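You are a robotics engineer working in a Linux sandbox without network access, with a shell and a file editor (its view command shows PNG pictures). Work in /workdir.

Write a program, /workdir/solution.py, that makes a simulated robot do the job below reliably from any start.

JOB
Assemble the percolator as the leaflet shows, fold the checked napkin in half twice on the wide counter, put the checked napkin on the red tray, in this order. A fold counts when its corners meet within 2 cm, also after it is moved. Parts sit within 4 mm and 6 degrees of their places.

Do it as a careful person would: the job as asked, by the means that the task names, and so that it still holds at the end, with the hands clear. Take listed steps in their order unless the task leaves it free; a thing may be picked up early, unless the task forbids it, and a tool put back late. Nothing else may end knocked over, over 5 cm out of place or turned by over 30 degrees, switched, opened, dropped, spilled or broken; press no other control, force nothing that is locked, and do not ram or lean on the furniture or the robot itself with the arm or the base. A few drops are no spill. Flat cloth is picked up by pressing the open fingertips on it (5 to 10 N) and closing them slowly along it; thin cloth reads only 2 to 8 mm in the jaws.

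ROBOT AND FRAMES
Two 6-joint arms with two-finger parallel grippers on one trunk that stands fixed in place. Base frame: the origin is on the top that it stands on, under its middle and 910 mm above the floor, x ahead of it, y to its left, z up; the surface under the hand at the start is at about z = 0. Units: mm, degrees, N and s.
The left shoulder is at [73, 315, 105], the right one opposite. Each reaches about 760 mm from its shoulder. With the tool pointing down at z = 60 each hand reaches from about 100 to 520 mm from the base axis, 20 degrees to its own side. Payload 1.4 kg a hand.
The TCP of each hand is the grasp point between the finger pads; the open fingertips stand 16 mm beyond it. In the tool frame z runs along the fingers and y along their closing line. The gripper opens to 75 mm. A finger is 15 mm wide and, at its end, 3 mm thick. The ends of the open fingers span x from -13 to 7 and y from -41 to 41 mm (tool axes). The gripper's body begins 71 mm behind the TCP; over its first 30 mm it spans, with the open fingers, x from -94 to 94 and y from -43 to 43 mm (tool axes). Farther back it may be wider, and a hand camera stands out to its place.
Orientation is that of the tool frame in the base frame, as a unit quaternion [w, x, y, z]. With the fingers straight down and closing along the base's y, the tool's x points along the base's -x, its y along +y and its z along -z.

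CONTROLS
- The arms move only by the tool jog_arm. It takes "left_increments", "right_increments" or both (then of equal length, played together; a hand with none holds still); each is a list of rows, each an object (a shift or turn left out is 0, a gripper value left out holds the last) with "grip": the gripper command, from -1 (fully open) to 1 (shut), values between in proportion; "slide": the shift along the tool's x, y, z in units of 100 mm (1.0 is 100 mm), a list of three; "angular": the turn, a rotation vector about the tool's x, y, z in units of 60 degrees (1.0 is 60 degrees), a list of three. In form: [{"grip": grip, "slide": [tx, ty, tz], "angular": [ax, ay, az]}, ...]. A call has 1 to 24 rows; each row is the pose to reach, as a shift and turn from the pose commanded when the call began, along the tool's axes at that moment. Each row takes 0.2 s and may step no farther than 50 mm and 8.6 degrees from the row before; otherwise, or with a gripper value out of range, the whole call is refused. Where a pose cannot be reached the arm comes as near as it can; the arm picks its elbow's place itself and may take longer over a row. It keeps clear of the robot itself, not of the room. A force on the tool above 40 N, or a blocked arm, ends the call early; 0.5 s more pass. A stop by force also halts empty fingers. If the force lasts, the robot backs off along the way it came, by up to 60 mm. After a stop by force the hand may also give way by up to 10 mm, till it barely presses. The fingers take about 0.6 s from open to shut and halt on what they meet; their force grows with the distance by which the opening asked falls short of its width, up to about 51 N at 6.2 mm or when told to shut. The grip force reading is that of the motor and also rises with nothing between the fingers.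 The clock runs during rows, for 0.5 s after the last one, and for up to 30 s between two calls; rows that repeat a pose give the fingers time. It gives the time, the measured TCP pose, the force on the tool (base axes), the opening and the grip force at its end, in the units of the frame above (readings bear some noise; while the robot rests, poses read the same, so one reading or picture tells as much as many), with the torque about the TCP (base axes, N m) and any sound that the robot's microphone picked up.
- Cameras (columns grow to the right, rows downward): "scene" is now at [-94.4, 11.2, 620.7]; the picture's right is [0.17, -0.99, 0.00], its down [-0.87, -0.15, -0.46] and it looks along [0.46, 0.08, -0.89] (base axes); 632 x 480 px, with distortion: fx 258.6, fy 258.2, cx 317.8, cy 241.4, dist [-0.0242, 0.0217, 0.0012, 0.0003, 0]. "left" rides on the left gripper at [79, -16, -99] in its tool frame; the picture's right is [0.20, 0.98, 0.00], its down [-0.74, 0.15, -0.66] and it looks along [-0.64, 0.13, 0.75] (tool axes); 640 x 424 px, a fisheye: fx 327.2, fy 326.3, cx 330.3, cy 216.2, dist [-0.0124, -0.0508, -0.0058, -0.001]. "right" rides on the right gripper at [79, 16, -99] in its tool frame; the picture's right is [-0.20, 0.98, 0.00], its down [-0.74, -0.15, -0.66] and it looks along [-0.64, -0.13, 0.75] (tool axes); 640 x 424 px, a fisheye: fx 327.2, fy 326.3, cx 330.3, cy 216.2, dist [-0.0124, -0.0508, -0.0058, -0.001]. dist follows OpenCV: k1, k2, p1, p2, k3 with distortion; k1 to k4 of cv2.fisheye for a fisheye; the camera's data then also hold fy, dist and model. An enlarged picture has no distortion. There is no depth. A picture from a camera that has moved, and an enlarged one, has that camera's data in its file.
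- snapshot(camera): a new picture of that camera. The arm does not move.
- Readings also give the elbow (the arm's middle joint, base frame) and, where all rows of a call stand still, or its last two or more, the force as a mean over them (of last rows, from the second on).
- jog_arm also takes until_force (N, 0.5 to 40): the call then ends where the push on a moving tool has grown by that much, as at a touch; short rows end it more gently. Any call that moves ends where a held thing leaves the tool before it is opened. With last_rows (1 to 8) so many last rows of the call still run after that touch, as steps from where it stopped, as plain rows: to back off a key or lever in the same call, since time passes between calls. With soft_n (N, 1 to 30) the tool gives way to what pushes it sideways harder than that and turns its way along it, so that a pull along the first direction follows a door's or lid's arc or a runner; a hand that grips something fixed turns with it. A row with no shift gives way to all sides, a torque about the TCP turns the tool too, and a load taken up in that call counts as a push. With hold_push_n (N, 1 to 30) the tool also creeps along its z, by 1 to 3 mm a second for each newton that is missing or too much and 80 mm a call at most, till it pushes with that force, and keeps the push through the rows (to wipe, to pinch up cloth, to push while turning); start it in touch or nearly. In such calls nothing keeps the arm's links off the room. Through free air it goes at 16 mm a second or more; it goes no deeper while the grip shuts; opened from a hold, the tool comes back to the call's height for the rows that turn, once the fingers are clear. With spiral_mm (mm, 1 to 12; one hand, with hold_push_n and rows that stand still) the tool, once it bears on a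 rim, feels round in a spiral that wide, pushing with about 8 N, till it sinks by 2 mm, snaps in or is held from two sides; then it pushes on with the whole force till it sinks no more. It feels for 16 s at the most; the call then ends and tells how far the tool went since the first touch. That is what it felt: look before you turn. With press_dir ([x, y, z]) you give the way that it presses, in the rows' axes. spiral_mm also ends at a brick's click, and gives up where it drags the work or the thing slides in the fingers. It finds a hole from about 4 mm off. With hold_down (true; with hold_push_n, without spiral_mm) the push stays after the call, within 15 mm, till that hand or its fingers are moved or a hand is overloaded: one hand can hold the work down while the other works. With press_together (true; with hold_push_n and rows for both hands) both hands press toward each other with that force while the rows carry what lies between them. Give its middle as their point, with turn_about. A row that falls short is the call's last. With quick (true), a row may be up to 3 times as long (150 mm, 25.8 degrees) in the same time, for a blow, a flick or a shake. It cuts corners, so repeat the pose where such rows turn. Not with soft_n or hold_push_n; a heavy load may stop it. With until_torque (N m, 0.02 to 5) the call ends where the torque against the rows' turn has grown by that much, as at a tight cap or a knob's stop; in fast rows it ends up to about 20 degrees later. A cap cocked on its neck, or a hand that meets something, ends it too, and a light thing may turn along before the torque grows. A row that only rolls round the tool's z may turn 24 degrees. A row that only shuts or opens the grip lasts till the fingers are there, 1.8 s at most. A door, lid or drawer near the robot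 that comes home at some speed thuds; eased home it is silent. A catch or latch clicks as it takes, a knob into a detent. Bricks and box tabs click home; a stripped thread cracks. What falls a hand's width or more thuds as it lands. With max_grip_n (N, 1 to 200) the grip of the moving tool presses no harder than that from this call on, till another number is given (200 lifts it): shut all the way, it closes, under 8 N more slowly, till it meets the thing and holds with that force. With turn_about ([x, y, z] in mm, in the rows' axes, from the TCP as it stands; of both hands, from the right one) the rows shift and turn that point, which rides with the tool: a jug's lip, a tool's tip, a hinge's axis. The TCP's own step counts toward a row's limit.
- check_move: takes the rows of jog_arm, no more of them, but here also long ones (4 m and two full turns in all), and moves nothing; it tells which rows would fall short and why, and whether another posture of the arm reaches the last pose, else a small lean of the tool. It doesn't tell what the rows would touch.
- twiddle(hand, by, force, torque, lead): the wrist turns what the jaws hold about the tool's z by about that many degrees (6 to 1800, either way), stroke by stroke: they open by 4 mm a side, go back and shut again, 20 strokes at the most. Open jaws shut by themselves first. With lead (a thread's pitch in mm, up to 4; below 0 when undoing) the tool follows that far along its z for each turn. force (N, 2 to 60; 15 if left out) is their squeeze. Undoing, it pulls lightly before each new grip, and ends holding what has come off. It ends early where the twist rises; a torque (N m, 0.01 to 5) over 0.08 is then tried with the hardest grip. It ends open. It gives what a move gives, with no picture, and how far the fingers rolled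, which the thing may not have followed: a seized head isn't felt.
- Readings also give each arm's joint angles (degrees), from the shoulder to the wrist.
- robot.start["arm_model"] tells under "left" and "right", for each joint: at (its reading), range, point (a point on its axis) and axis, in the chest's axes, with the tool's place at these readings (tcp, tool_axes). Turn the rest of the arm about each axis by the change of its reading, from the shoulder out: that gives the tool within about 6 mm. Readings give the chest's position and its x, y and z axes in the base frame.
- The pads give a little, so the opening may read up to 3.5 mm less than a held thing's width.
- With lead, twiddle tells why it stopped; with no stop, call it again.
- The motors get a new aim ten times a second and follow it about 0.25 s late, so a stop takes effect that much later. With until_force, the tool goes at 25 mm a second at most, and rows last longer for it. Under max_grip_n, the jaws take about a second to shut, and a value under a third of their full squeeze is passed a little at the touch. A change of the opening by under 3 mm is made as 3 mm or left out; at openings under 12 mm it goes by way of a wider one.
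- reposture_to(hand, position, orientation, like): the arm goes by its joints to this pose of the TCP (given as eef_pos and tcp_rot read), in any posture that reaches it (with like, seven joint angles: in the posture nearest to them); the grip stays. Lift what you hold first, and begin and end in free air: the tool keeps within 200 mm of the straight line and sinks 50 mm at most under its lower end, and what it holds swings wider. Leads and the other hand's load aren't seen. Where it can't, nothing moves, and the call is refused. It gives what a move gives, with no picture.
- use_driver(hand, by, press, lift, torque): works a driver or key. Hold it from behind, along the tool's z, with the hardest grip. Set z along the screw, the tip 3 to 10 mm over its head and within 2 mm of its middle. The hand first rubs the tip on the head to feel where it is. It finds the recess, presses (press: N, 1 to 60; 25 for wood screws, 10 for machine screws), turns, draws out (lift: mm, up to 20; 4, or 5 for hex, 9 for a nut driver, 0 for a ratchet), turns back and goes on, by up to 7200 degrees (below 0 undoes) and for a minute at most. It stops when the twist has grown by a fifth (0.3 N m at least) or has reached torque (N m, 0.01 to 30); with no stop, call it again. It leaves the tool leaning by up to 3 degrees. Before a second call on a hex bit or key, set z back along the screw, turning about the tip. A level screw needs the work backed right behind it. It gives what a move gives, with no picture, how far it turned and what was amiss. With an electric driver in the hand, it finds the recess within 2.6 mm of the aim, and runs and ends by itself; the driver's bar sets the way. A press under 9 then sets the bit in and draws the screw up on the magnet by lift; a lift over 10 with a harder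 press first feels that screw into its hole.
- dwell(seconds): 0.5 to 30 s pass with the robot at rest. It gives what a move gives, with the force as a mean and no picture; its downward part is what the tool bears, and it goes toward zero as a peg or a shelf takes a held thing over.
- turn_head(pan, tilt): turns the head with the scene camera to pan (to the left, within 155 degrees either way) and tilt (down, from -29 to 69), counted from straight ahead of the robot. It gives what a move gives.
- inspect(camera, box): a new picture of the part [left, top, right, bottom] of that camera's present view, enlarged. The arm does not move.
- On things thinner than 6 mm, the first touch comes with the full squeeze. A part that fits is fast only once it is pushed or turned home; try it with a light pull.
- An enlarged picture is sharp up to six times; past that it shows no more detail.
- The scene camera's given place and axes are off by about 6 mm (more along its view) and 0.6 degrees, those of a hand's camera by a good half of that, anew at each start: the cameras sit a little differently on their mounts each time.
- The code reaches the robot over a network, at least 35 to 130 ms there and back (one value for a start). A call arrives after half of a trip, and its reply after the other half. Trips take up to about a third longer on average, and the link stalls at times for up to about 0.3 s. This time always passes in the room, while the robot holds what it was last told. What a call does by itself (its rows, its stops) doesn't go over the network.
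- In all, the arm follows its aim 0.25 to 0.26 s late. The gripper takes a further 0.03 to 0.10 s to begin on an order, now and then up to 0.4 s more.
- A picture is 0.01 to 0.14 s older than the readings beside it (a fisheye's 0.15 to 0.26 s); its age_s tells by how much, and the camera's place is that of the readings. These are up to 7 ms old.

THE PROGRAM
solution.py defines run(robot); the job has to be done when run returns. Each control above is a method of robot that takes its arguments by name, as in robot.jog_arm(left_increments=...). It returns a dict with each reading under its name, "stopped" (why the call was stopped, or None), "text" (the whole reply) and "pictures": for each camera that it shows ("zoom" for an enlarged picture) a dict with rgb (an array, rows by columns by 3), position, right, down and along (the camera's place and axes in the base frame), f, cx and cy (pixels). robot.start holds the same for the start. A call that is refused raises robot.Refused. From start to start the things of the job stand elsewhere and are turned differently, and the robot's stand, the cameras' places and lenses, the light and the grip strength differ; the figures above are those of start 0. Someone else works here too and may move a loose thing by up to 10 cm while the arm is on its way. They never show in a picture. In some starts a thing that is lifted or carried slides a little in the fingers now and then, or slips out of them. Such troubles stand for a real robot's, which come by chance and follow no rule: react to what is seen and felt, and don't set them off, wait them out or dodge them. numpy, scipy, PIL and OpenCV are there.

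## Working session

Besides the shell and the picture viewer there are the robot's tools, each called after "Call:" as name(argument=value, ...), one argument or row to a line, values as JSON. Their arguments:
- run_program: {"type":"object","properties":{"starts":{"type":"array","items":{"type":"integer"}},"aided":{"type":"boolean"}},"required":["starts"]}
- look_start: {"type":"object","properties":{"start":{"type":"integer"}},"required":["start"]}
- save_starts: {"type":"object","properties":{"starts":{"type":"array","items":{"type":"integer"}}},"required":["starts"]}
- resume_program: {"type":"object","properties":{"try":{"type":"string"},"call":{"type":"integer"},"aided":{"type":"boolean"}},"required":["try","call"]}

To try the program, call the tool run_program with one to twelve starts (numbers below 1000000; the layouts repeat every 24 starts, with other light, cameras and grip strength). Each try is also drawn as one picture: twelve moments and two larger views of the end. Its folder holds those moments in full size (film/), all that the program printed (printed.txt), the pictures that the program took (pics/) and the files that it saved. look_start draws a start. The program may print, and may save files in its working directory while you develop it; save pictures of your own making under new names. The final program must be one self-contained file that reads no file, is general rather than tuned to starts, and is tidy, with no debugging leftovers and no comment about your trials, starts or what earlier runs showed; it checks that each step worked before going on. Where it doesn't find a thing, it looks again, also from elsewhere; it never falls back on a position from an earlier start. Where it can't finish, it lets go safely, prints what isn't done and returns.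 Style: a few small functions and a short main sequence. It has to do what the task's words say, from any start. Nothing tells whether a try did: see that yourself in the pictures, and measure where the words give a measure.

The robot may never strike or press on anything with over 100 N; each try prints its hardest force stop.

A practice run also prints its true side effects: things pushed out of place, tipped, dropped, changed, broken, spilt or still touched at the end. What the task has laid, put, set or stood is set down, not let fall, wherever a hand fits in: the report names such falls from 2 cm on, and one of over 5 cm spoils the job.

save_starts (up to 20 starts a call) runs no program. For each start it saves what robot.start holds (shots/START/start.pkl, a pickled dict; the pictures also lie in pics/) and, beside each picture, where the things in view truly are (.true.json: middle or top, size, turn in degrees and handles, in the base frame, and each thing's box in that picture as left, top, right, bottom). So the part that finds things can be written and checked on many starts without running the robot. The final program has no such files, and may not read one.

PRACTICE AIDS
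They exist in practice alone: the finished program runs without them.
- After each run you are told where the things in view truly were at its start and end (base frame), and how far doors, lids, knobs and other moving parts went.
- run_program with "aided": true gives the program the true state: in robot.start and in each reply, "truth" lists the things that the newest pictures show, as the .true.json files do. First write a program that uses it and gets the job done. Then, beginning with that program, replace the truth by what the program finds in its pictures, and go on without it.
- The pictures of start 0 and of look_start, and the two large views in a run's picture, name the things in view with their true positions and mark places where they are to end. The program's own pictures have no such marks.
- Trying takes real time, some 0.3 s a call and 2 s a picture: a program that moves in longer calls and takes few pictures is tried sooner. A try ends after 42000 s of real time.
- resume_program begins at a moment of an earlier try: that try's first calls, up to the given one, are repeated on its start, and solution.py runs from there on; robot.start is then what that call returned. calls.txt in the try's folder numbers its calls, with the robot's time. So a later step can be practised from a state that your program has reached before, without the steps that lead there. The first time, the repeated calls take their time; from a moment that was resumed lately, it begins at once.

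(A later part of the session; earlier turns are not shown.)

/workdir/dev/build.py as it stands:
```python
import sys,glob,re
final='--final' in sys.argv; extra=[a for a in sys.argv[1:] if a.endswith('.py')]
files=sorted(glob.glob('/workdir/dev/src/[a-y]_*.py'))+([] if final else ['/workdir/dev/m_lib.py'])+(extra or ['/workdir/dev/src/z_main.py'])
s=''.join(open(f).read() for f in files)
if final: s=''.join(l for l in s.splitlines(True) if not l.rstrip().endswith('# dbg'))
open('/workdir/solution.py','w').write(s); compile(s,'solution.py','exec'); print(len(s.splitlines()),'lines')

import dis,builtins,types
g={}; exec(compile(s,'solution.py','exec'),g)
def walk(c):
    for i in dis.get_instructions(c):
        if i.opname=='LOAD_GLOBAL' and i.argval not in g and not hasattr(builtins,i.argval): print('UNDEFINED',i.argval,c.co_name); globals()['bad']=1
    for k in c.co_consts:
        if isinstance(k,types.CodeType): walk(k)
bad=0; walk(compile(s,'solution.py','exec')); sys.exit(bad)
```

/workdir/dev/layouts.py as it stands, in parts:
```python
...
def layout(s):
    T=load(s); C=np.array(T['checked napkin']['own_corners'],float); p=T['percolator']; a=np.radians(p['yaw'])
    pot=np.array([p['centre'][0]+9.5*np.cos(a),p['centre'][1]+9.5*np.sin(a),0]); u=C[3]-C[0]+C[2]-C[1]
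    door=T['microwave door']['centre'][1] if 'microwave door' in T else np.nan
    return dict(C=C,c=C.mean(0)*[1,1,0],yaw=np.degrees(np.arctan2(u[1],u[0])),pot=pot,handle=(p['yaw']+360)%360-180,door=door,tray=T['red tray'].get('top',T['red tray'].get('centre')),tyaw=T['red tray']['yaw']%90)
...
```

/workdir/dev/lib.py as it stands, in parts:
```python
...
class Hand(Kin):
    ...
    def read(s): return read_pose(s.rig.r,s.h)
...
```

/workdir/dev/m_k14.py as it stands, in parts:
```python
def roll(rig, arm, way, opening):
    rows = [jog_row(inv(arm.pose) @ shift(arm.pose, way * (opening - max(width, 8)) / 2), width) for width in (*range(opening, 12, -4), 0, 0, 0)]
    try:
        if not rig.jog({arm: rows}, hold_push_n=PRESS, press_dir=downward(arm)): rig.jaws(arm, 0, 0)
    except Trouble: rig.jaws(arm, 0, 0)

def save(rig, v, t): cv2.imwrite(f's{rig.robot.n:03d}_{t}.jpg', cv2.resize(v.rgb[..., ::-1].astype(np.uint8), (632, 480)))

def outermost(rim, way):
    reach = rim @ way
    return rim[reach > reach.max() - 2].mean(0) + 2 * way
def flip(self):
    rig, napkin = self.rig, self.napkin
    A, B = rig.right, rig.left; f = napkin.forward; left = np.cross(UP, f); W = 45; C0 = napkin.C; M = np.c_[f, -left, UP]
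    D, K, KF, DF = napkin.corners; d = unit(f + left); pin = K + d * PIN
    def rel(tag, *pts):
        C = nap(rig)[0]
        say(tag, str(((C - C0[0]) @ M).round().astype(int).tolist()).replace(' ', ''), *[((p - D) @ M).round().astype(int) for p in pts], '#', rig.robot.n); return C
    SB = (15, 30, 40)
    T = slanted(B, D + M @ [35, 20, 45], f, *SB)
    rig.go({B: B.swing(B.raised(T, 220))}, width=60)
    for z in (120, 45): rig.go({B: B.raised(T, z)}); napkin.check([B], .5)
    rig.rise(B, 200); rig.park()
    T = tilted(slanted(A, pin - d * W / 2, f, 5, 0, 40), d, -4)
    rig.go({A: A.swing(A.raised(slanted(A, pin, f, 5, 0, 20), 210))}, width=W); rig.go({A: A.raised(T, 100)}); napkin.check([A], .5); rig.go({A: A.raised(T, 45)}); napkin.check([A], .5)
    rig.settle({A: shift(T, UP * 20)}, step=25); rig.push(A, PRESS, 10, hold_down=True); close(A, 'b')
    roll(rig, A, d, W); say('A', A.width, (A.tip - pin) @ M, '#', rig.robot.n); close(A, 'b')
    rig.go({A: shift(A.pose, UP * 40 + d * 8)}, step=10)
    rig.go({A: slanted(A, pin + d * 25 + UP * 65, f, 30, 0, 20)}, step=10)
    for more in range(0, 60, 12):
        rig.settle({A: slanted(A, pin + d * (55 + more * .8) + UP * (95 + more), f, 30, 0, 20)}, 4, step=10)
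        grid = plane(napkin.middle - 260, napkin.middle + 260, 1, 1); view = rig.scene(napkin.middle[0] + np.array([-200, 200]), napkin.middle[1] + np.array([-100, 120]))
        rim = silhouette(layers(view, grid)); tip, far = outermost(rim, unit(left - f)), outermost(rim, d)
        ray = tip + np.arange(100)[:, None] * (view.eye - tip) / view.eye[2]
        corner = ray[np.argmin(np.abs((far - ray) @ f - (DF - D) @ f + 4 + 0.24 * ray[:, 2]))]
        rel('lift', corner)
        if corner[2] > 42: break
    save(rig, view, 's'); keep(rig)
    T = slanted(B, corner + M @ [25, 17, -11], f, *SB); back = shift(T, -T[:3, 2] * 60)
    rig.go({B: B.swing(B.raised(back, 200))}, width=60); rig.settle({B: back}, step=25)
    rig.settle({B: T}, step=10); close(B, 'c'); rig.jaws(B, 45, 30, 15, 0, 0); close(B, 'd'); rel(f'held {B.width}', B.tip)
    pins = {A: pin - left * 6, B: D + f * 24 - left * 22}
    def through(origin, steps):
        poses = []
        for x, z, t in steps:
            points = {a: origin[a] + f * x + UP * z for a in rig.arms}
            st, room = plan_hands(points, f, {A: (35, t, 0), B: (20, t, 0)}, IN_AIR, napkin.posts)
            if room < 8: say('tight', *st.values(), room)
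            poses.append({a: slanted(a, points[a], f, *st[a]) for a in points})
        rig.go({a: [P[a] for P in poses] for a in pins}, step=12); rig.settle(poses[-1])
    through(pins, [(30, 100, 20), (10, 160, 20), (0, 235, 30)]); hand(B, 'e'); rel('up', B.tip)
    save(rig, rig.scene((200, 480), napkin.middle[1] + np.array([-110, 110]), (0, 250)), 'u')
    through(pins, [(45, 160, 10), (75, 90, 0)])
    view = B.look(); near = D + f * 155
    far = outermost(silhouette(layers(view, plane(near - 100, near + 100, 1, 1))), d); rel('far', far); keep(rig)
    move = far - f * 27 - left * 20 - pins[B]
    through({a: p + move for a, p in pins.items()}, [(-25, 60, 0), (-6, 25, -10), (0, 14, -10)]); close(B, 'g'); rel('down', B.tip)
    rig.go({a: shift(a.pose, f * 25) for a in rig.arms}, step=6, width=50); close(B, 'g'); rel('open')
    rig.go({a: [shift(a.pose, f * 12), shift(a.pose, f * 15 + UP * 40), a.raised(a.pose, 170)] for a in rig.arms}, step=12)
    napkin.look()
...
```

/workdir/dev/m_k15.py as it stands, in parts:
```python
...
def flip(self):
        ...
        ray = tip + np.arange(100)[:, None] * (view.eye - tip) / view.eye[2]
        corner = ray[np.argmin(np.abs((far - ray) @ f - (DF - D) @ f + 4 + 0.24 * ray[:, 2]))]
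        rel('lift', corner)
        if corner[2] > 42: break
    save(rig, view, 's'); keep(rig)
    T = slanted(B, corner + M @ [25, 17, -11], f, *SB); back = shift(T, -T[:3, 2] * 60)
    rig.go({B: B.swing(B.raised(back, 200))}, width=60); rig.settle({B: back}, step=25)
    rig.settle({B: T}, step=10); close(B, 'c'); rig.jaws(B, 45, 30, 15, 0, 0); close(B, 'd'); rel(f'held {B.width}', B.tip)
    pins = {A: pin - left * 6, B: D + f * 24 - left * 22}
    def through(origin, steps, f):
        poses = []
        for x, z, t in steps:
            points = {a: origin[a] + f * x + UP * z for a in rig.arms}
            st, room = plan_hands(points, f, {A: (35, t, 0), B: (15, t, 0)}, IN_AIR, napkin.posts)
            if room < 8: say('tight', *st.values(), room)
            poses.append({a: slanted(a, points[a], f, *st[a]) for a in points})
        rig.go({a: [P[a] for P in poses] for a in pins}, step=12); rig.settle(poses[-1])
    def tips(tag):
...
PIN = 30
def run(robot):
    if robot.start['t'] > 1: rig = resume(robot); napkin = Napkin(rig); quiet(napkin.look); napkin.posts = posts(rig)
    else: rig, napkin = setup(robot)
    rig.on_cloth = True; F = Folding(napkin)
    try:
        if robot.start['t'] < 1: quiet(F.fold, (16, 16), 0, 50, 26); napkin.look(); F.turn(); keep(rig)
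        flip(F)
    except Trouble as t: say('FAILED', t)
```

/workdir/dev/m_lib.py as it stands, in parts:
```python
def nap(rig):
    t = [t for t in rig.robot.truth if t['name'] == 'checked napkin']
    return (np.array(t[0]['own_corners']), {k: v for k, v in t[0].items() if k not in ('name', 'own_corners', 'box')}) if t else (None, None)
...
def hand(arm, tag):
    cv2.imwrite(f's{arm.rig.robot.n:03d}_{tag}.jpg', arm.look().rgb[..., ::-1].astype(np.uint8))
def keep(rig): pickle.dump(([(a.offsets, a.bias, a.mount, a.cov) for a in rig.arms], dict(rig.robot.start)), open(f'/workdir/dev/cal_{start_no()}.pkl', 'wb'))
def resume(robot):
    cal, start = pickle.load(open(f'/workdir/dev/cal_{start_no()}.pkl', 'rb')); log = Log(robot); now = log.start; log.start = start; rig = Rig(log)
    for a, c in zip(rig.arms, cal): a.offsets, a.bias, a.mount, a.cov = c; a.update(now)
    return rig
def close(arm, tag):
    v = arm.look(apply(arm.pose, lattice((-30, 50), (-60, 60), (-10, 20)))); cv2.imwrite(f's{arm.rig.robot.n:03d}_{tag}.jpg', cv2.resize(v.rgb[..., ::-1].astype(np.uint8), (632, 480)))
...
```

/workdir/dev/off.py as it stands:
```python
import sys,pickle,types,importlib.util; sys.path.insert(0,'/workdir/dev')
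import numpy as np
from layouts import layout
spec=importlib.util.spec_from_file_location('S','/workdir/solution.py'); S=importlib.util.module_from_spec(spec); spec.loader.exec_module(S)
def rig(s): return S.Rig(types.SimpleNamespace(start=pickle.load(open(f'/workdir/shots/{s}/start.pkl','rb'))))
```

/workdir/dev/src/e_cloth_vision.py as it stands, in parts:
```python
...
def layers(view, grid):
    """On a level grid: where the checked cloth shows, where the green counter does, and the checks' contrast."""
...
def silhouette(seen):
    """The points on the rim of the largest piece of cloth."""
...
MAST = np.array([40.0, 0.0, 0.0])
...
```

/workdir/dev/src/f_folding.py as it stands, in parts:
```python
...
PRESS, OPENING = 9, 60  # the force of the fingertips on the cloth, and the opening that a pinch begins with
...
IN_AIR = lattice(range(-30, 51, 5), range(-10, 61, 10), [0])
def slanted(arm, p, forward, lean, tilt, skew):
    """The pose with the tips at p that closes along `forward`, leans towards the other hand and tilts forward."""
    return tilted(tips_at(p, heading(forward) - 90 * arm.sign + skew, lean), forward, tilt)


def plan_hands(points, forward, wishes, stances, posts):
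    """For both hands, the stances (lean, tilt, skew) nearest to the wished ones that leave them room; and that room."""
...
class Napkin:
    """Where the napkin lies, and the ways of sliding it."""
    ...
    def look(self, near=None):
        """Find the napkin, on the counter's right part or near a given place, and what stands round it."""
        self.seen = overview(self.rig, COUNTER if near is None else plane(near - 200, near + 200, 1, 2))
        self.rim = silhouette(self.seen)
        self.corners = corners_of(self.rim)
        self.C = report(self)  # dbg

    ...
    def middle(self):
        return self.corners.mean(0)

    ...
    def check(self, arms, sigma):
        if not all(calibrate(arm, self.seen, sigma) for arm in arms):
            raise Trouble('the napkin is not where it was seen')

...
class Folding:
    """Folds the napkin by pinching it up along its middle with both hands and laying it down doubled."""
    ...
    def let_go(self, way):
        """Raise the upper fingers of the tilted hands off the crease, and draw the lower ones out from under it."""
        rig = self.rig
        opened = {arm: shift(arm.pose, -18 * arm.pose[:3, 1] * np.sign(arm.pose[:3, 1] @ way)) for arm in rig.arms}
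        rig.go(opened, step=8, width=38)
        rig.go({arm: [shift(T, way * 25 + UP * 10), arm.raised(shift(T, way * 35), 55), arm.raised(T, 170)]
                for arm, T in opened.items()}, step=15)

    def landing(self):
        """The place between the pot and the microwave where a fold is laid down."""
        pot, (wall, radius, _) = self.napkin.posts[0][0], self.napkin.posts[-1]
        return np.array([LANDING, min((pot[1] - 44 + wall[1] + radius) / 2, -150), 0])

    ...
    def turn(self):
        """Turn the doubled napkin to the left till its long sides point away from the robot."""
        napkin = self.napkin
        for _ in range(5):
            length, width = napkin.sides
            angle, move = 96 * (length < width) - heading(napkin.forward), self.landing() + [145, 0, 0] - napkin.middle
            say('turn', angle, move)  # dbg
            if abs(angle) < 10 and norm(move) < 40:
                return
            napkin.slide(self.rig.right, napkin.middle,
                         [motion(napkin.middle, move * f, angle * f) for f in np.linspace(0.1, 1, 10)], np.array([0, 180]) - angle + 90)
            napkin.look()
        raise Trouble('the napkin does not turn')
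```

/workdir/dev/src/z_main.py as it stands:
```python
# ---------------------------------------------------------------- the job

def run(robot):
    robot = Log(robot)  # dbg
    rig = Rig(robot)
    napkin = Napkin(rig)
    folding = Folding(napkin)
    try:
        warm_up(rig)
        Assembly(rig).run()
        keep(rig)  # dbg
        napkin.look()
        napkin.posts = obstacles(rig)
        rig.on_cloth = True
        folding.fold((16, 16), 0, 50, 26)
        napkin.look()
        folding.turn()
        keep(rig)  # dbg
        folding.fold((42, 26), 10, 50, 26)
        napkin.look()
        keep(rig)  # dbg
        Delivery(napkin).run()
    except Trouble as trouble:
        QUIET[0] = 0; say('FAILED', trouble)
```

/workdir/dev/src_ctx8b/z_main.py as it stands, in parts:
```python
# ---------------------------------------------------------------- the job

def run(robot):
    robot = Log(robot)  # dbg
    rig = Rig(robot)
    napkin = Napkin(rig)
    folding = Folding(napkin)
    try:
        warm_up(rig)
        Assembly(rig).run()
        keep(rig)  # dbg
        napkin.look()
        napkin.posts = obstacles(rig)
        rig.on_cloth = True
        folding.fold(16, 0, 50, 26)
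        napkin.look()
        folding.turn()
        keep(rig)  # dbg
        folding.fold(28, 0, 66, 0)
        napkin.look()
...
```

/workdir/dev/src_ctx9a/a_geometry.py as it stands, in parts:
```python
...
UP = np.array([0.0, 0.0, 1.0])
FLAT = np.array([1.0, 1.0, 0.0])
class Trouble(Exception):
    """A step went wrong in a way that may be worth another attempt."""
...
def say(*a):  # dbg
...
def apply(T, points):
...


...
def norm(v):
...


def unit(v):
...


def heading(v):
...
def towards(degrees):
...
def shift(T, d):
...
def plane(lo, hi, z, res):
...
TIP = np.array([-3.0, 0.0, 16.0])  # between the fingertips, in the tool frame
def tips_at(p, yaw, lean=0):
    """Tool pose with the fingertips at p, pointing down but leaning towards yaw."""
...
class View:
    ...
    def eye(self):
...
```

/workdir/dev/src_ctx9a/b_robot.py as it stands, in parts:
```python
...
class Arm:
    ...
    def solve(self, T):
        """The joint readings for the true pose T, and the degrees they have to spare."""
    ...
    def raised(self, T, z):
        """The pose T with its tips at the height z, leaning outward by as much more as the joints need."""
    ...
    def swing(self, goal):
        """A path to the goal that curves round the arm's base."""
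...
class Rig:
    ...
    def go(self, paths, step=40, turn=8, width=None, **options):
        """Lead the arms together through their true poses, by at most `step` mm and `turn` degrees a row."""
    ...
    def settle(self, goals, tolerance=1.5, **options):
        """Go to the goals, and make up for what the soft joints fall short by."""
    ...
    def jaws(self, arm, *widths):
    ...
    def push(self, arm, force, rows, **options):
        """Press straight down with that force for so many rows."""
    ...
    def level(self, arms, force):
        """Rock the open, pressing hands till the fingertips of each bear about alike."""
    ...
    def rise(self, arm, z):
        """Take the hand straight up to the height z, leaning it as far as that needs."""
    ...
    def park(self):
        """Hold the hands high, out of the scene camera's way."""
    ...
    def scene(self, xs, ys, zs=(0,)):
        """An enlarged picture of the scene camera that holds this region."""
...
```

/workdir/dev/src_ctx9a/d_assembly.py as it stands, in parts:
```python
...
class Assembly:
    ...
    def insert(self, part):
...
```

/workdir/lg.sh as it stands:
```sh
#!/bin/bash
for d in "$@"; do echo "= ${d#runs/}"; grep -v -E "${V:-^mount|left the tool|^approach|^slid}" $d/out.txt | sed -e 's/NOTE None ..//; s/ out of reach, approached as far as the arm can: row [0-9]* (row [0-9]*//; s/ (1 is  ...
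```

```bash
cd /workdir && ./lg.sh runs/085*; python3 tags.py "s:0 d:0 e:0 e:1 u:0 g:0 g:1 look:-1" 470 runs/085*
```

```text
= 085_start101
A 1.40 [4.4 6.7 2.9] # 19
lift [[-5,1,1],[338,2,0],[340,6,1],[5,28,31]] [-6 0 0] # 24
lift [[-4,0,4],[338,2,0],[340,6,1],[8,26,41]] [-2 0 0] # 26
lift [[1,-4,14],[338,2,0],[340,6,1],[11,20,54]] [ 3 -3 9] # 28
lift [[14,-16,24],[338,2,0],[340,6,1],[17,12,68]] [ 8 -16 29] # 30
lift [[28,-28,36],[338,2,0],[340,6,1],[24,3,82]] [ 13 -29 53] # 32
held 1.4 [[33,-27,36],[338,2,0],[340,6,1],[22,10,80]] [ 39 -11 42] # 42
up [[-1,9,-8],[-2,4,-310],[17,-106,-334],[-19,-6,-38]] [ 234. -120. 344.] # 52
mid [[-3,7,1],[-158,-27,-186],[-125,-86,-186],[45,-83,-77]] [ 424. -120. 187.] # 58
low [ 251. -140. 0.] [ 292. -252. 0.]
down [[-4,8,-2],[-13,0,-13],[16,-57,-13],[88,-32,2]] [ 280. -148. 14.] # 62
look [ 349. -197.] -1 [170. 124.] gaps 11 66 105 62 109 74 [[-33,23],[-38,14],[2,-33],[69,-4]] z 62 # 66
```

```bash
cd /workdir && python3 tags.py "b:0 b:1 s:0 d:0 e:0 e:1 u:0 g:0 g:1 look:-1" 380 runs/085*
```

```text
(no output)
```

View /workdir/pics/m.png

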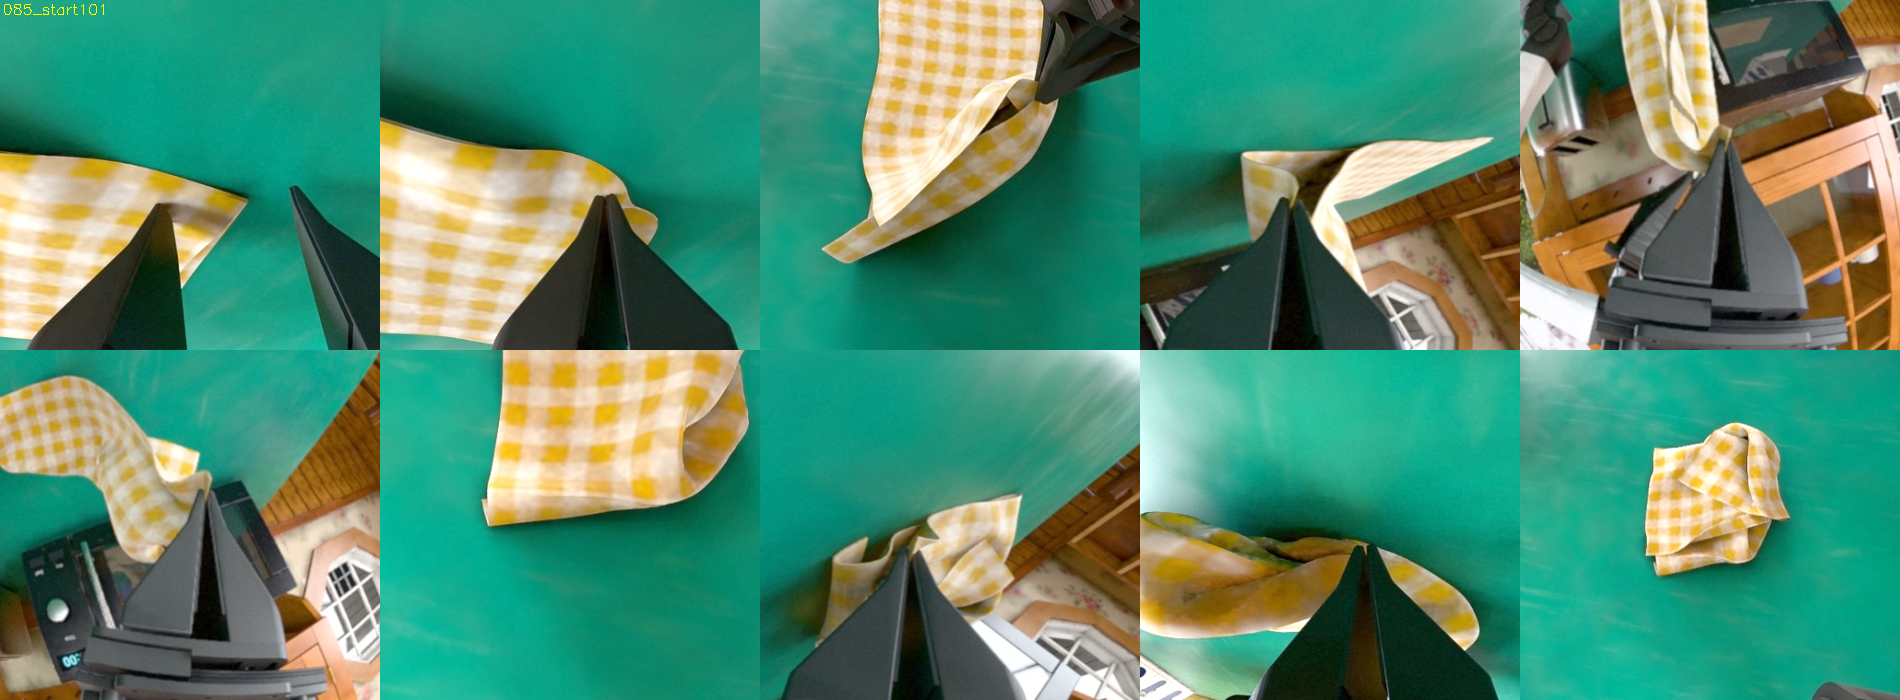

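```bash
cd /workdir && python3 - <<'E'
s=open('dev/m_k15.py').read()
s=s.replace("    pins = {A: pin - left * 6, B: D + f * 24 - left * 22}\n","""    lay(self, f)
def lay(self, f):
    rig, napkin = self.rig, self.napkin; A, B = rig.right, rig.left; left = np.cross(UP, f)
    pins = {A: B.tip * FLAT - left * 132, B: B.tip * FLAT}
""")
s=s.replace("def run(robot):\n","""def run(robot):
    if robot.start['left_width'] < 5:
        rig = resume(robot); napkin = Napkin(rig); rig.on_cloth = True; pot = np.array([386, 98, 0.])
        napkin.posts = [(pot, 44, 118), (pot, 10, 150), (MAST, 30, 600), (np.array([330, -470 - 5000, 0]), 5000, 300)]
        return lay(Folding(napkin), towards(0))
""")
open('dev/m_k15.py','w').write(s)
E
python3 dev/build.py dev/m_k15.py
```

```text
1468 lines
```

Call:
resume_program(
  try="084_start101",
  call=117,
  aided=true,
)

```text
start 101: the program ran to its end; ended at 225 s after 23 calls; force stops 0; side effects: none; picture: runs/086_start101/film.png
truly, at the start (base frame, mm): percolator middle [386.0, 98.0, 58.0], turned -168.0 degrees; pump stem middle [278.0, 461.0, 56.0], turned 86.0 degrees; coil spring middle [329.0, 393.0, 12.0], turned 86.0 degrees; coffee strainer middle [263.0, 336.0, 22.0], turned 86.0 degrees; spreader disc middle [394.0, 326.0, 10.0], turned 86.0 degrees; percolator lid middle [395.0, 450.0, 24.0], turned 86.0 degrees; checked napkin middle [353.0, -197.0, 0.0], its own corners [[136.0, -73.0, 1.0], [228.0, -403.0, 1.0], [560.0, -318.0, 1.0], [468.0, 12.0, 1.0]], 100% lying open; red tray top [333.0, 397.0, 4.0], turned 86.0 degrees; red tray middle [333.0, 397.0, 6.0], turned 86.0 degrees; microwave door middle [481.0, -493.0, 144.0], turned to 0.0 degrees (shut 0.0, open 100.0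); microwave time dial middle [236.0, -468.0, 149.0], turned to 0.0 degrees (shut 0.0, open 330.0); microwave stop button middle [258.0, -477.0, 47.0], slid to -0.0 (shut 0.0, open 2.0); orange t-shirt middle [195.0, 794.0, 2.0], its own corners (two of the hem, then the upper outer ends) [[362.0, 1025.0, 2.0], [29.0, 1025.0, 2.0], [-57.0, 679.0, 3.0], [447.0, 679.0, 3.0]], the middle of its top edge [195.0, 591.0, 2.0], 100% lying open; microwave start button middle [214.0, -477.0, 47.0], slid to -0.0 (shut 0.0, open 2.0); microwave turntable middle [472.0, -663.0, 49.0], turned to 0.0 degrees (shut 0.0, open 90.0); splint basket middle [630.0, 680.0, 43.0], turned -180.0 degrees
truly, at the end (base frame, mm): percolator middle [386.0, 98.0, 58.0], turned -168.0 degrees; pump stem middle [278.0, 461.0, 56.0], turned 86.0 degrees; coil spring middle [329.0, 393.0, 12.0], turned 86.0 degrees; coffee strainer middle [263.0, 336.0, 22.0], turned 86.0 degrees; spreader disc middle [394.0, 326.0, 10.0], turned 86.0 degrees; percolator lid middle [395.0, 450.0, 24.0], turned 86.0 degrees; checked napkin middle [348.0, -219.0, 8.0], its own corners [[274.0, -140.0, 5.0], [253.0, -161.0, 1.0], [301.0, -129.0, 1.0], [281.0, -149.0, 14.0]], 26% lying open; red tray top [333.0, 397.0, 4.0], turned 86.0 degrees; microwave time dial middle [236.0, -468.0, 149.0], turned to 0.0 degrees (shut 0.0, open 330.0); microwave door middle [481.0, -493.0, 144.0], turned to 0.0 degrees (shut 0.0, open 100.0); microwave stop button middle [258.0, -477.0, 47.0], slid to -0.0 (shut 0.0, open 2.0); microwave start button middle [214.0, -477.0, 47.0], slid to -0.0 (shut 0.0, open 2.0); red tray middle [333.0, 397.0, 6.0], turned 86.0 degrees; glass dish middle [425.0, -678.0, 296.0], turned 180.0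 degrees
truly, parts that move: microwave door turns from 0 (shut) to 100 (open) degrees: 0 at the start, 0 to 0 on the way, 0 at the end; microwave time dial turns from 0 (shut) to 330 (open) degrees: 0 at the start, 0 to 0 on the way, 0 at the end; microwave stop button slides from 0 (shut) to 2 (open) mm: -0 at the start, -0 to -0 on the way, -0 at the end; microwave start button slides from 0 (shut) to 2 (open) mm: -0 at the start, -0 to -0 on the way, -0 at the end; microwave turntable turns from 0 (shut) to 90 (open) degrees: 0 at the start, 0 to 0 on the way, 0 at the end; toaster cancel button slides from 0 (shut) to 2 (open) mm: -0 at the start, -0 to -0 on the way, -0 at the end
```

```bash
cd /workdir && ./lg.sh runs/086*; python3 tags.py "e:0 e:1 u:0 g:0 g:1 look:-1" 470 runs/086*
```

```text
= 086_start101
up [[-16,14,14],[-24,27,-295],[-18,36,-287],[-23,2,26]] [ 235. -142. 345.] # 8
mid [[-21,1,21],[-140,-17,-190],[-120,8,-190],[-26,-16,27]] [ 426. -141. 191.] # 14
low [ 292. -121. 0.] [ 306. -266. 0.]
down [[-20,1,17],[-51,-26,-12],[-14,4,-12],[-24,-16,22]] [ 318. -136. 13.] # 19
look [ 366. -202.] -4 [151. 167.] gaps 30 29 15 58 33 31 [[-4,4],[-23,-18],[23,17],[4,-4]] z 31 # 23
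```

View /workdir/pics/m.png

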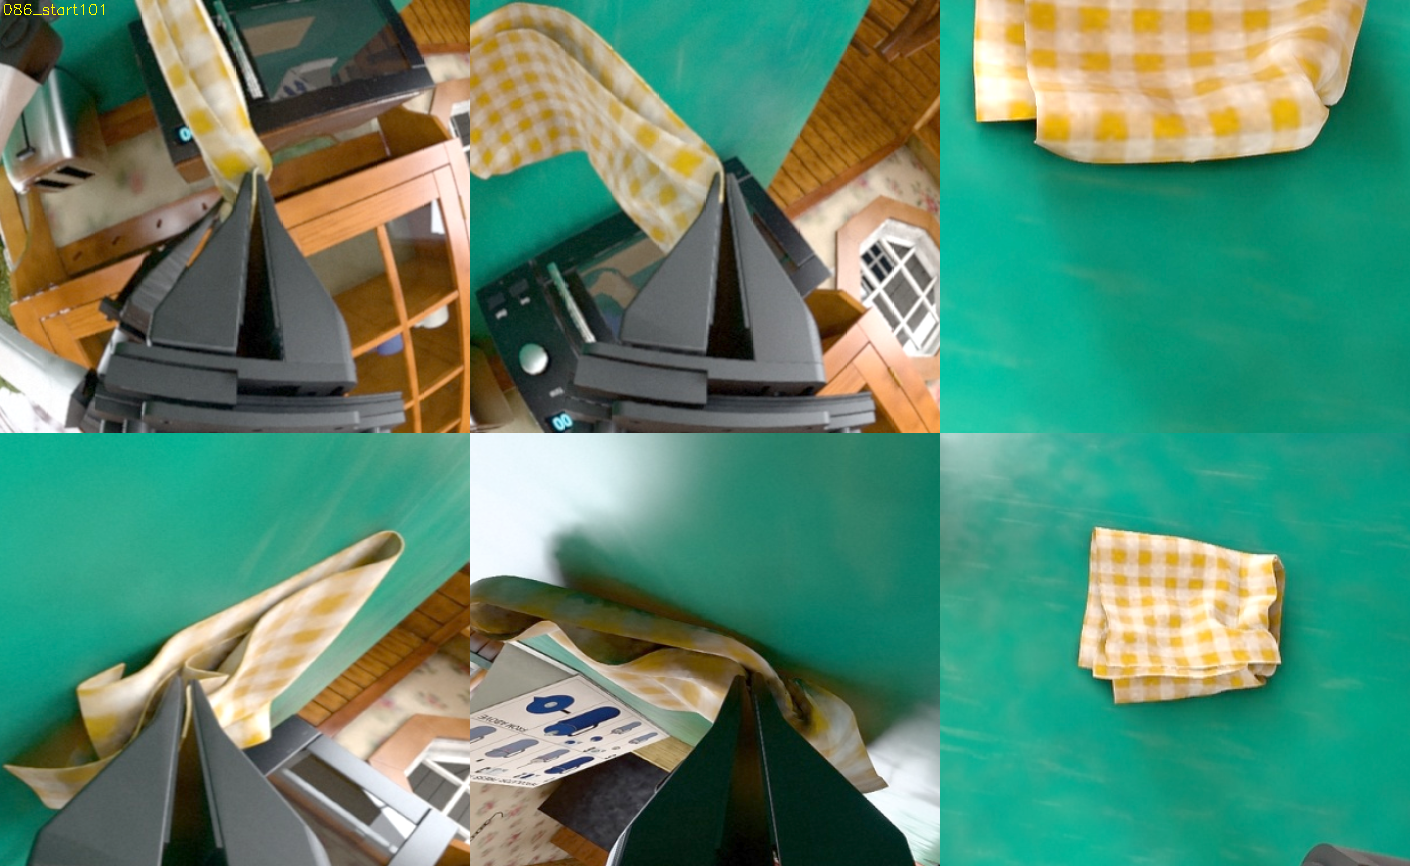

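```bash
cd /workdir && cat dev/layouts.py | head -20; cat > /tmp/t.py <<'E'
import sys; sys.path.insert(0,'/workdir/dev')
from off import *
r=rig(0); A,B=r.left,r.right; f=S.towards(0)
for xf in (440,470,500):
  for yc in (-130,-170,-210):
    p=np.array([xf-21+16,yc+64+16,0.])
    la=[l for l in range(0,50,5) if A.solve(S.tips_at(p,-45,l))[1]>4 and A.solve(S.tips_at(p+[0,0,30],-45,l))[1]>2]
    q=np.array([xf-25,yc-70,35.])
    tb=[min([t for t in range(-40,40,5) if B.solve(S.slanted(B,q+[0,0,dz],f,15,t,-25))[1]>3],default=99) for dz in (0,50)]
    print(xf,yc,la[:1],tb)
print(np.degrees(A.limits).round())
print(layout(0))
E
python3 /tmp/t.py | cut -c1-400
```

```text
import json,pickle,numpy as np,glob
def load(s):
    T={}
    for f in glob.glob(f'/workdir/shots/{s}/pics/000_*.true.json'):
        d=json.load(open(f)); d=d if isinstance(d,list) else d.get('things',d)
        for t in d: T.setdefault(t['name'],{}).update(t)
    return T
def layout(s):
    T=load(s); C=np.array(T['checked napkin']['own_corners'],float); p=T['percolator']; a=np.radians(p['yaw'])
    pot=np.array([p['centre'][0]+9.5*np.cos(a),p['centre'][1]+9.5*np.sin(a),0]); u=C[3]-C[0]+C[2]-C[1]
    door=T['microwave door']['centre'][1] if 'microwave door' in T else np.nan
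    return dict(C=C,c=C.mean(0)*[1,1,0],yaw=np.degrees(np.arctan2(u[1],u[0])),pot=pot,handle=(p['yaw']+360)%360-180,door=door,tray=T['red tray'].get('top',T['red tray'].get('centre')),tyaw=T['red tray']['yaw']%90)
if __name__=='__main__':
    for s in range(24):
        l=layout(s); ml=(l['C'][0]+l['C'][3])/2
        print(s,l['c'][:2].round(),round(l['yaw']),'pot',l['pot'][:2].round(),round(l['handle']),'door',l['door'],'tray',l['tray'][:2],round(l['tyaw']),'pot-midleft',(l['pot']-ml)[:2].round())
440 -130 [15] [-20, -15]
440 -170 [20] [-20, -10]
440 -210 [25] [-20, -10]
470 -130 [20] [-15, -10]
470 -170 [25] [-15, -10]
470 -210 [30] [-15, -10]
500 -130 [25] [-10, -5]
500 -170 [30] [-10, -5]
500 -210 [35] [-10, -5]
[[-148.  173.]
 [ -88.  118.]
 [   2.  175.]
 [ -88.   88.]
 [   2.  178.]
 [-118.  118.]]
{'C': array([[ 238.,  -36.,    1.],
       [ 255., -379.,    1.],
       [ 597., -368.,    1.],
       [ 579.,  -26.,    1.]]), 'c': array([ 417.25, -202.25,    0.  ]), 'yaw': np.float64(1.761101652652042), 'pot': array([355.52314152, 108.6626865 ,   0.        ]), 'handle': -4.0, 'door': -493.0, 'tray': [307.0, 360.0, 4.0], 'tyaw': 32.0}
```

```bash
cd /workdir && python3 - <<'E'
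import sys; sys.path.insert(0,'dev')
p='dev/src/f_folding.py'; s=open(p).read()
s=s.replace("Turn the doubled napkin to the left till","Turn the doubled napkin to the right till")
s=s.replace("angle, move = 96 * (length < width) - heading(napkin.forward), self.landing() + [145, 0, 0] - napkin.middle","angle, move = -88 * (length < width) - heading(napkin.forward), self.landing() + [20, 25, 0] - napkin.middle")
open(p,'w').write(s)
s=open('dev/m_k14.py').read()
s=s[:s.index("def flip")]+'''def flip(self):
    rig, napkin = self.rig, self.napkin
    A, B = rig.left, rig.right; f = napkin.forward; left = np.cross(UP, f); W = 50; C0 = napkin.C; M = np.c_[-f, left, UP]
    NK, ND, D, K = napkin.corners; d = unit(-f - left); pin = K + d * PIN
    def rel(tag, *pts, n=2):
        C = nap(rig)[0]
        if C is not None: say(tag, str(((C[[0, 3, 1, 2][:n]] - C0[0]) @ M).round().astype(int).tolist()).replace(' ', ''), *[((p - D) @ M).round().astype(int) for p in pts], '#', rig.robot.n)
    rel('start', n=4)
    SB = (15, -15, -20)
    T = slanted(B, D + M @ [35, 20, 45], f, *SB)
    rig.go({B: B.swing(B.raised(T, 220))}, width=70)
    for z in (120, 45): rig.go({B: B.raised(T, z)}); napkin.check([B], .5)
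    rig.rise(B, 200); rig.park()
    T = A.raised(tips_at(pin - d * W / 2, heading(f) - 45, 25), 0)
    rig.go({A: A.swing(A.raised(T, 210))}, width=W)
    for z in (100, 45): rig.go({A: A.raised(T, z)}); napkin.check([A], .5)
    rig.settle({A: shift(T, UP * 20)}, step=25); rig.push(A, PRESS, 10, hold_down=True); A.log = []; rig.level([A], PRESS); close(A, 'b')
    roll(rig, A, d, W); say('A', A.log, A.width, (A.tip - pin) @ M, '#', rig.robot.n); close(A, 'b')
    rig.go({A: shift(A.pose, UP * 40 + d * 8)}, step=10)
    rig.go({A: slanted(A, pin + d * 25 + UP * 65, f, 45, 0, 25)}, step=10)
    for more in range(0, 60, 12):
        rig.settle({A: slanted(A, pin + d * (55 + more * .8) + UP * (95 + more), f, 50, 0, 20)}, 4, step=10)
        grid = plane(napkin.middle - 260, napkin.middle + 260, 1, 1); view = rig.scene(napkin.middle[0] + np.array([-190, 240]), napkin.middle[1] + np.array([-130, 100]))
        rim = silhouette(layers(view, grid)); tip, near = outermost(rim, unit(f * .6 - left)), outermost(rim, d)
        ray = tip + np.arange(100)[:, None] * (view.eye - tip) / view.eye[2]
        corner = ray[np.argmin(np.abs((ray - near) @ f - (D - ND) @ f + 4 + 0.24 * ray[:, 2]))]
        rel('lift', corner)
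        if corner[2] > 40: break
    save(rig, view, 's'); keep(rig)
    if corner[2] < 30: raise Trouble('low')
    T = slanted(B, corner + M @ [18, 17, -13], f, *SB); back = shift(T, -T[:3, 2] * 55); back = B.raised(back, apply(back, TIP)[2])
    rig.go({B: B.swing(B.raised(back, 200))}, width=70); rig.settle({B: back}, step=25)
    rig.settle({B: T}, step=10); close(B, 'c'); rig.jaws(B, 55, 40, 25, 12, 0, 0); close(B, 'd'); rel(f'held {B.width}', B.tip)
    pins = {A: pin + left * 6, B: D - f * 22 + left * 22}
    def through(origin, steps, f):
        poses = []
        for x, z, t in steps:
            points = {a: origin[a] + f * x + UP * z for a in rig.arms}
            st, room = plan_hands(points, f, {A: (45, t, 0), B: (10, t, 0)}, IN_AIR, napkin.posts)
            if room < 8: say('tight', *st.values(), room)
            poses.append({a: slanted(a, points[a], f, *st[a]) for a in points})
        rig.go({a: [P[a] for P in poses] for a in pins}, step=12); rig.settle(poses[-1])
    through(pins, [(-35, 100, 0), (-10, 140, 10), (0, 165, 20), (-30, 165, 20)], f); hand(B, 'e')
    spot = (D + K) / 2 - f * 190; view = rig.scene(spot[0] + np.array([-110, 110]), spot[1] + np.array([-140, 140])); save(rig, view, 'u')
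    rim = silhouette(layers(view, plane(spot - [120, 160, 0], spot + [70, 160, 0], 1, 1)))
    low = {a: outermost(rim, unit(left * a.sign - f)) for a in rig.arms}; rel('up', B.tip, *low.values(), n=4); keep(rig)
    across = unit(low[A] - low[B]); g = np.cross(across, UP)
    goal = low[B] + g * 33 + across * 16; ends = {B: goal, A: goal + across * norm(pins[A] - pins[B])}
    through(ends, [(70, 135, 30), (30, 80, 40), (8, 35, 40), (0, 20, 40)], g); close(B, 'g'); close(A, 'g'); rel('down', B.tip, n=4)
    self.let_go(-g)
    napkin.look(); rel('end', n=4)
PIN = 34
'''+s[s.index("def run(robot)"):]
open('dev/m_k16.py','w').write(s)
E
python3 dev/build.py dev/m_k16.py
```

```text
1458 lines
```

Call:
run_program(
  starts=[101,113,99],
  aided=true,
)

```text
start 101: the program ran to its end; ended at 214 s after 148 calls; force stops 0; side effects: none; picture: runs/087_start101/film.png
truly, at the start (base frame, mm): percolator middle [386.0, 98.0, 58.0], turned -168.0 degrees; pump stem middle [278.0, 461.0, 56.0], turned 86.0 degrees; coil spring middle [329.0, 393.0, 12.0], turned 86.0 degrees; coffee strainer middle [263.0, 336.0, 22.0], turned 86.0 degrees; spreader disc middle [394.0, 326.0, 10.0], turned 86.0 degrees; percolator lid middle [395.0, 450.0, 24.0], turned 86.0 degrees; checked napkin middle [353.0, -197.0, 0.0], its own corners [[136.0, -73.0, 1.0], [228.0, -403.0, 1.0], [560.0, -318.0, 1.0], [468.0, 12.0, 1.0]], 100% lying open; red tray top [333.0, 397.0, 4.0], turned 86.0 degrees; red tray middle [333.0, 397.0, 6.0], turned 86.0 degrees; microwave door middle [481.0, -493.0, 144.0], turned to 0.0 degrees (shut 0.0, open 100.0); microwave time dial middle [236.0, -468.0, 149.0], turned to 0.0 degrees (shut 0.0, open 330.0); microwave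 stop button middle [258.0, -477.0, 47.0], slid to -0.0 (shut 0.0, open 2.0); orange t-shirt middle [195.0, 794.0, 2.0], its own corners (two of the hem, then the upper outer ends) [[362.0, 1025.0, 2.0], [29.0, 1025.0, 2.0], [-57.0, 679.0, 3.0], [447.0, 679.0, 3.0]], the middle of its top edge [195.0, 591.0, 2.0], 100% lying open; microwave start button middle [214.0, -477.0, 47.0], slid to -0.0 (shut 0.0, open 2.0); microwave turntable middle [472.0, -663.0, 49.0], turned to 0.0 degrees (shut 0.0, open 90.0); splint basket middle [630.0, 680.0, 43.0], turned -180.0 degrees
truly, at the end (base frame, mm): percolator middle [386.0, 98.0, 58.0], turned -168.0 degrees; pump stem middle [278.0, 461.0, 56.0], turned 86.0 degrees; coil spring middle [329.0, 393.0, 12.0], turned 86.0 degrees; coffee strainer middle [263.0, 336.0, 22.0], turned 86.0 degrees; spreader disc middle [394.0, 326.0, 10.0], turned 86.0 degrees; percolator lid middle [395.0, 450.0, 24.0], turned 86.0 degrees; checked napkin middle [286.0, -79.0, 5.0], its own corners [[312.0, -81.0, 2.0], [250.0, -208.0, 1.0], [244.0, -210.0, 1.0], [309.0, -57.0, 2.0]], 31% lying open; red tray top [333.0, 397.0, 4.0], turned 86.0 degrees; microwave time dial middle [236.0, -468.0, 149.0], turned to 0.0 degrees (shut 0.0, open 330.0); microwave door middle [481.0, -493.0, 144.0], turned to 0.0 degrees (shut 0.0, open 100.0); microwave stop button middle [258.0, -477.0, 47.0], slid to -0.0 (shut 0.0, open 2.0); microwave start button middle [214.0, -477.0, 47.0], slid to -0.0 (shut 0.0, open 2.0); glass dish middle [425.0, -678.0, 296.0], turned 180.0 degrees; red tray middle [333.0, 397.0, 6.0], turned 86.0 degrees
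truly, parts that move: microwave door turns from 0 (shut) to 100 (open) degrees: 0 at the start, 0 to 0 on the way, 0 at the end; microwave time dial turns from 0 (shut) to 330 (open) degrees: 0 at the start, 0 to 0 on the way, 0 at the end; microwave stop button slides from 0 (shut) to 2 (open) mm: -0 at the start, -0 to -0 on the way, -0 at the end; microwave start button slides from 0 (shut) to 2 (open) mm: -0 at the start, -0 to -0 on the way, -0 at the end; microwave turntable turns from 0 (shut) to 90 (open) degrees: 0 at the start, 0 to 0 on the way, 0 at the end; toaster cancel button slides from 0 (shut) to 2 (open) mm: -0 at the start, -0 to -0 on the way, -0 at the end; toaster browning dial turns from 0 (shut) to 250 (open) degrees: 100 at the start, 100 to 100 on the way, 100 at the end

start 113: the program ran to its end; ended at 242 s after 180 calls; force stops 0; side effects: none; picture: runs/087_start113/film.png
truly, at the start (base frame, mm): percolator middle [354.0, 130.0, 58.0], turned -171.0 degrees; pump stem middle [406.0, 272.0, 56.0], turned -91.0 degrees; coil spring middle [351.0, 337.0, 12.0], turned -91.0 degrees; coffee strainer middle [414.0, 398.0, 22.0], turned -91.0 degrees; spreader disc middle [282.0, 400.0, 10.0], turned -91.0 degrees; percolator lid middle [288.0, 276.0, 24.0], turned -91.0 degrees; checked napkin middle [415.0, -180.0, 0.0], its own corners [[209.0, -39.0, 1.0], [275.0, -375.0, 1.0], [612.0, -316.0, 1.0], [545.0, 21.0, 1.0]], 100% lying open; wide counter top [400.0, 70.0, 0.0], turned -90.0 degrees; red tray top [347.0, 333.0, 4.0], turned -91.0 degrees; red tray middle [347.0, 333.0, 6.0], turned -91.0 degrees; microwave door middle [481.0, -493.0, 144.0], turned to 0.0 degrees (shut 0.0, open 100.0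); microwave time dial middle [236.0, -468.0, 149.0], turned to 0.0 degrees (shut 0.0, open 330.0); microwave stop button middle [258.0, -477.0, 47.0], slid to -0.0 (shut 0.0, open 2.0); microwave start button middle [214.0, -477.0, 47.0], slid to -0.0 (shut 0.0, open 2.0); percolator leaflet middle [708.0, 161.0, 133.0], turned -84.0 degrees; microwave turntable middle [472.0, -663.0, 49.0], turned to 0.0 degrees (shut 0.0, open 90.0)
truly, at the end (base frame, mm): percolator middle [354.0, 130.0, 58.0], turned -171.0 degrees; pump stem middle [406.0, 272.0, 56.0], turned -91.0 degrees; coil spring middle [351.0, 337.0, 12.0], turned -91.0 degrees; coffee strainer middle [414.0, 398.0, 22.0], turned -91.0 degrees; spreader disc middle [282.0, 400.0, 10.0], turned -91.0 degrees; percolator lid middle [288.0, 276.0, 24.0], turned -91.0 degrees; checked napkin middle [293.0, -135.0, 7.0], its own corners [[211.0, -202.0, 10.0], [222.0, -239.0, 1.0], [215.0, -237.0, 2.0], [257.0, -125.0, 2.0]], 28% lying open; wide counter top [400.0, 70.0, 0.0], turned -90.0 degrees; red tray top [347.0, 333.0, 4.0], turned -91.0 degrees; microwave time dial middle [236.0, -468.0, 149.0], turned to 0.0 degrees (shut 0.0, open 330.0); microwave door middle [481.0, -493.0, 144.0], turned to 0.0 degrees (shut 0.0, open 100.0); microwave stop button middle [258.0, -477.0, 47.0], slid to -0.0 (shut 0.0, open 2.0); red tray middle [347.0, 333.0, 6.0], turned -91.0 degrees; microwave start button middle [214.0, -477.0, 47.0], slid to -0.0 (shut 0.0, open 2.0); glass dish middle [425.0, -678.0, 296.0], turned 180.0 degrees
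truly, parts that move: microwave door turns from 0 (shut) to 100 (open) degrees: 0 at the start, 0 to 0 on the way, 0 at the end; microwave time dial turns from 0 (shut) to 330 (open) degrees: 0 at the start, 0 to 0 on the way, 0 at the end; microwave stop button slides from 0 (shut) to 2 (open) mm: -0 at the start, -0 to -0 on the way, -0 at the end; microwave start button slides from 0 (shut) to 2 (open) mm: -0 at the start, -0 to -0 on the way, -0 at the end; microwave turntable turns from 0 (shut) to 90 (open) degrees: 0 at the start, 0 to 0 on the way, 0 at the end; toaster cancel button slides from 0 (shut) to 2 (open) mm: -0 at the start, -0 to -0 on the way, -0 at the end; toaster browning dial turns from 0 (shut) to 250 (open) degrees: 100 at the start, 100 to 100 on the way, 100 at the end

start 99: the program ran to its end; ended at 202 s after 144 calls; force stops 0; side effects: none; picture: runs/087_start99/film.png
truly, at the start (base frame, mm): percolator middle [441.0, 120.0, 58.0], turned -131.0 degrees; pump stem middle [281.0, 349.0, 56.0], turned -178.0 degrees; coffee strainer middle [407.0, 349.0, 22.0], turned -178.0 degrees; spreader disc middle [402.0, 480.0, 10.0], turned -178.0 degrees; percolator lid middle [278.0, 467.0, 24.0], turned -178.0 degrees; checked napkin middle [392.0, -166.0, 0.0], its own corners [[164.0, -63.0, 1.0], [288.0, -384.0, 1.0], [609.0, -266.0, 1.0], [486.0, 54.0, 1.0]], 100% lying open; wide counter top [400.0, 70.0, 0.0], turned -90.0 degrees; red tray top [339.0, 412.0, 4.0], turned -178.0 degrees; red tray middle [339.0, 412.0, 6.0], turned -178.0 degrees; microwave door middle [481.0, -493.0, 144.0], turned to 0.0 degrees (shut 0.0, open 100.0); microwave time dial middle [236.0, -468.0, 149.0], turned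 to 0.0 degrees (shut 0.0, open 330.0); microwave stop button middle [258.0, -477.0, 47.0], slid to -0.0 (shut 0.0, open 2.0); microwave start button middle [214.0, -477.0, 47.0], slid to -0.0 (shut 0.0, open 2.0); orange t-shirt middle [195.0, 794.0, 2.0], its own corners (two of the hem, then the upper outer ends) [[362.0, 1025.0, 2.0], [29.0, 1025.0, 2.0], [-57.0, 679.0, 3.0], [447.0, 679.0, 3.0]], the middle of its top edge [195.0, 591.0, 2.0], 100% lying open; microwave turntable middle [472.0, -663.0, 49.0], turned to 0.0 degrees (shut 0.0, open 90.0)
truly, at the end (base frame, mm): percolator middle [441.0, 120.0, 58.0], turned -131.0 degrees; pump stem middle [281.0, 349.0, 56.0], turned -178.0 degrees; coffee strainer middle [407.0, 349.0, 22.0], turned -178.0 degrees; spreader disc middle [402.0, 480.0, 10.0], turned -178.0 degrees; percolator lid middle [278.0, 467.0, 24.0], turned -178.0 degrees; checked napkin middle [255.0, -119.0, 7.0], its own corners [[342.0, -89.0, 1.0], [202.0, -237.0, 1.0], [193.0, -232.0, 1.0], [304.0, -97.0, 22.0]], 27% lying open; wide counter top [400.0, 70.0, 0.0], turned -90.0 degrees; red tray top [339.0, 412.0, 4.0], turned -178.0 degrees; microwave time dial middle [236.0, -468.0, 149.0], turned to 0.0 degrees (shut 0.0, open 330.0); microwave door middle [481.0, -493.0, 144.0], turned to 0.0 degrees (shut 0.0, open 100.0); microwave stop button middle [258.0, -477.0, 47.0], slid to -0.0 (shut 0.0, open 2.0); microwave start button middle [214.0, -477.0, 47.0], slid to -0.0 (shut 0.0, open 2.0); red tray middle [339.0, 412.0, 6.0], turned -178.0 degrees; glass dish middle [425.0, -678.0, 296.0], turned 180.0 degrees
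truly, parts that move: microwave door turns from 0 (shut) to 100 (open) degrees: 0 at the start, 0 to 0 on the way, 0 at the end; microwave time dial turns from 0 (shut) to 330 (open) degrees: 0 at the start, 0 to 0 on the way, 0 at the end; microwave stop button slides from 0 (shut) to 2 (open) mm: -0 at the start, -0 to -0 on the way, -0 at the end; microwave start button slides from 0 (shut) to 2 (open) mm: -0 at the start, -0 to -0 on the way, -0 at the end; microwave turntable turns from 0 (shut) to 90 (open) degrees: 0 at the start, 0 to 0 on the way, 0 at the end; toaster cancel button slides from 0 (shut) to 2 (open) mm: -0 at the start, -0 to -0 on the way, -0 at the end; toaster browning dial turns from 0 (shut) to 250 (open) degrees: 100 at the start, 100 to 100 on the way, 100 at the end; toaster lever slides from 0 (shut) to 76 (open) mm: -0 at the start, -0 to -0 on the way, -0 at the end
```

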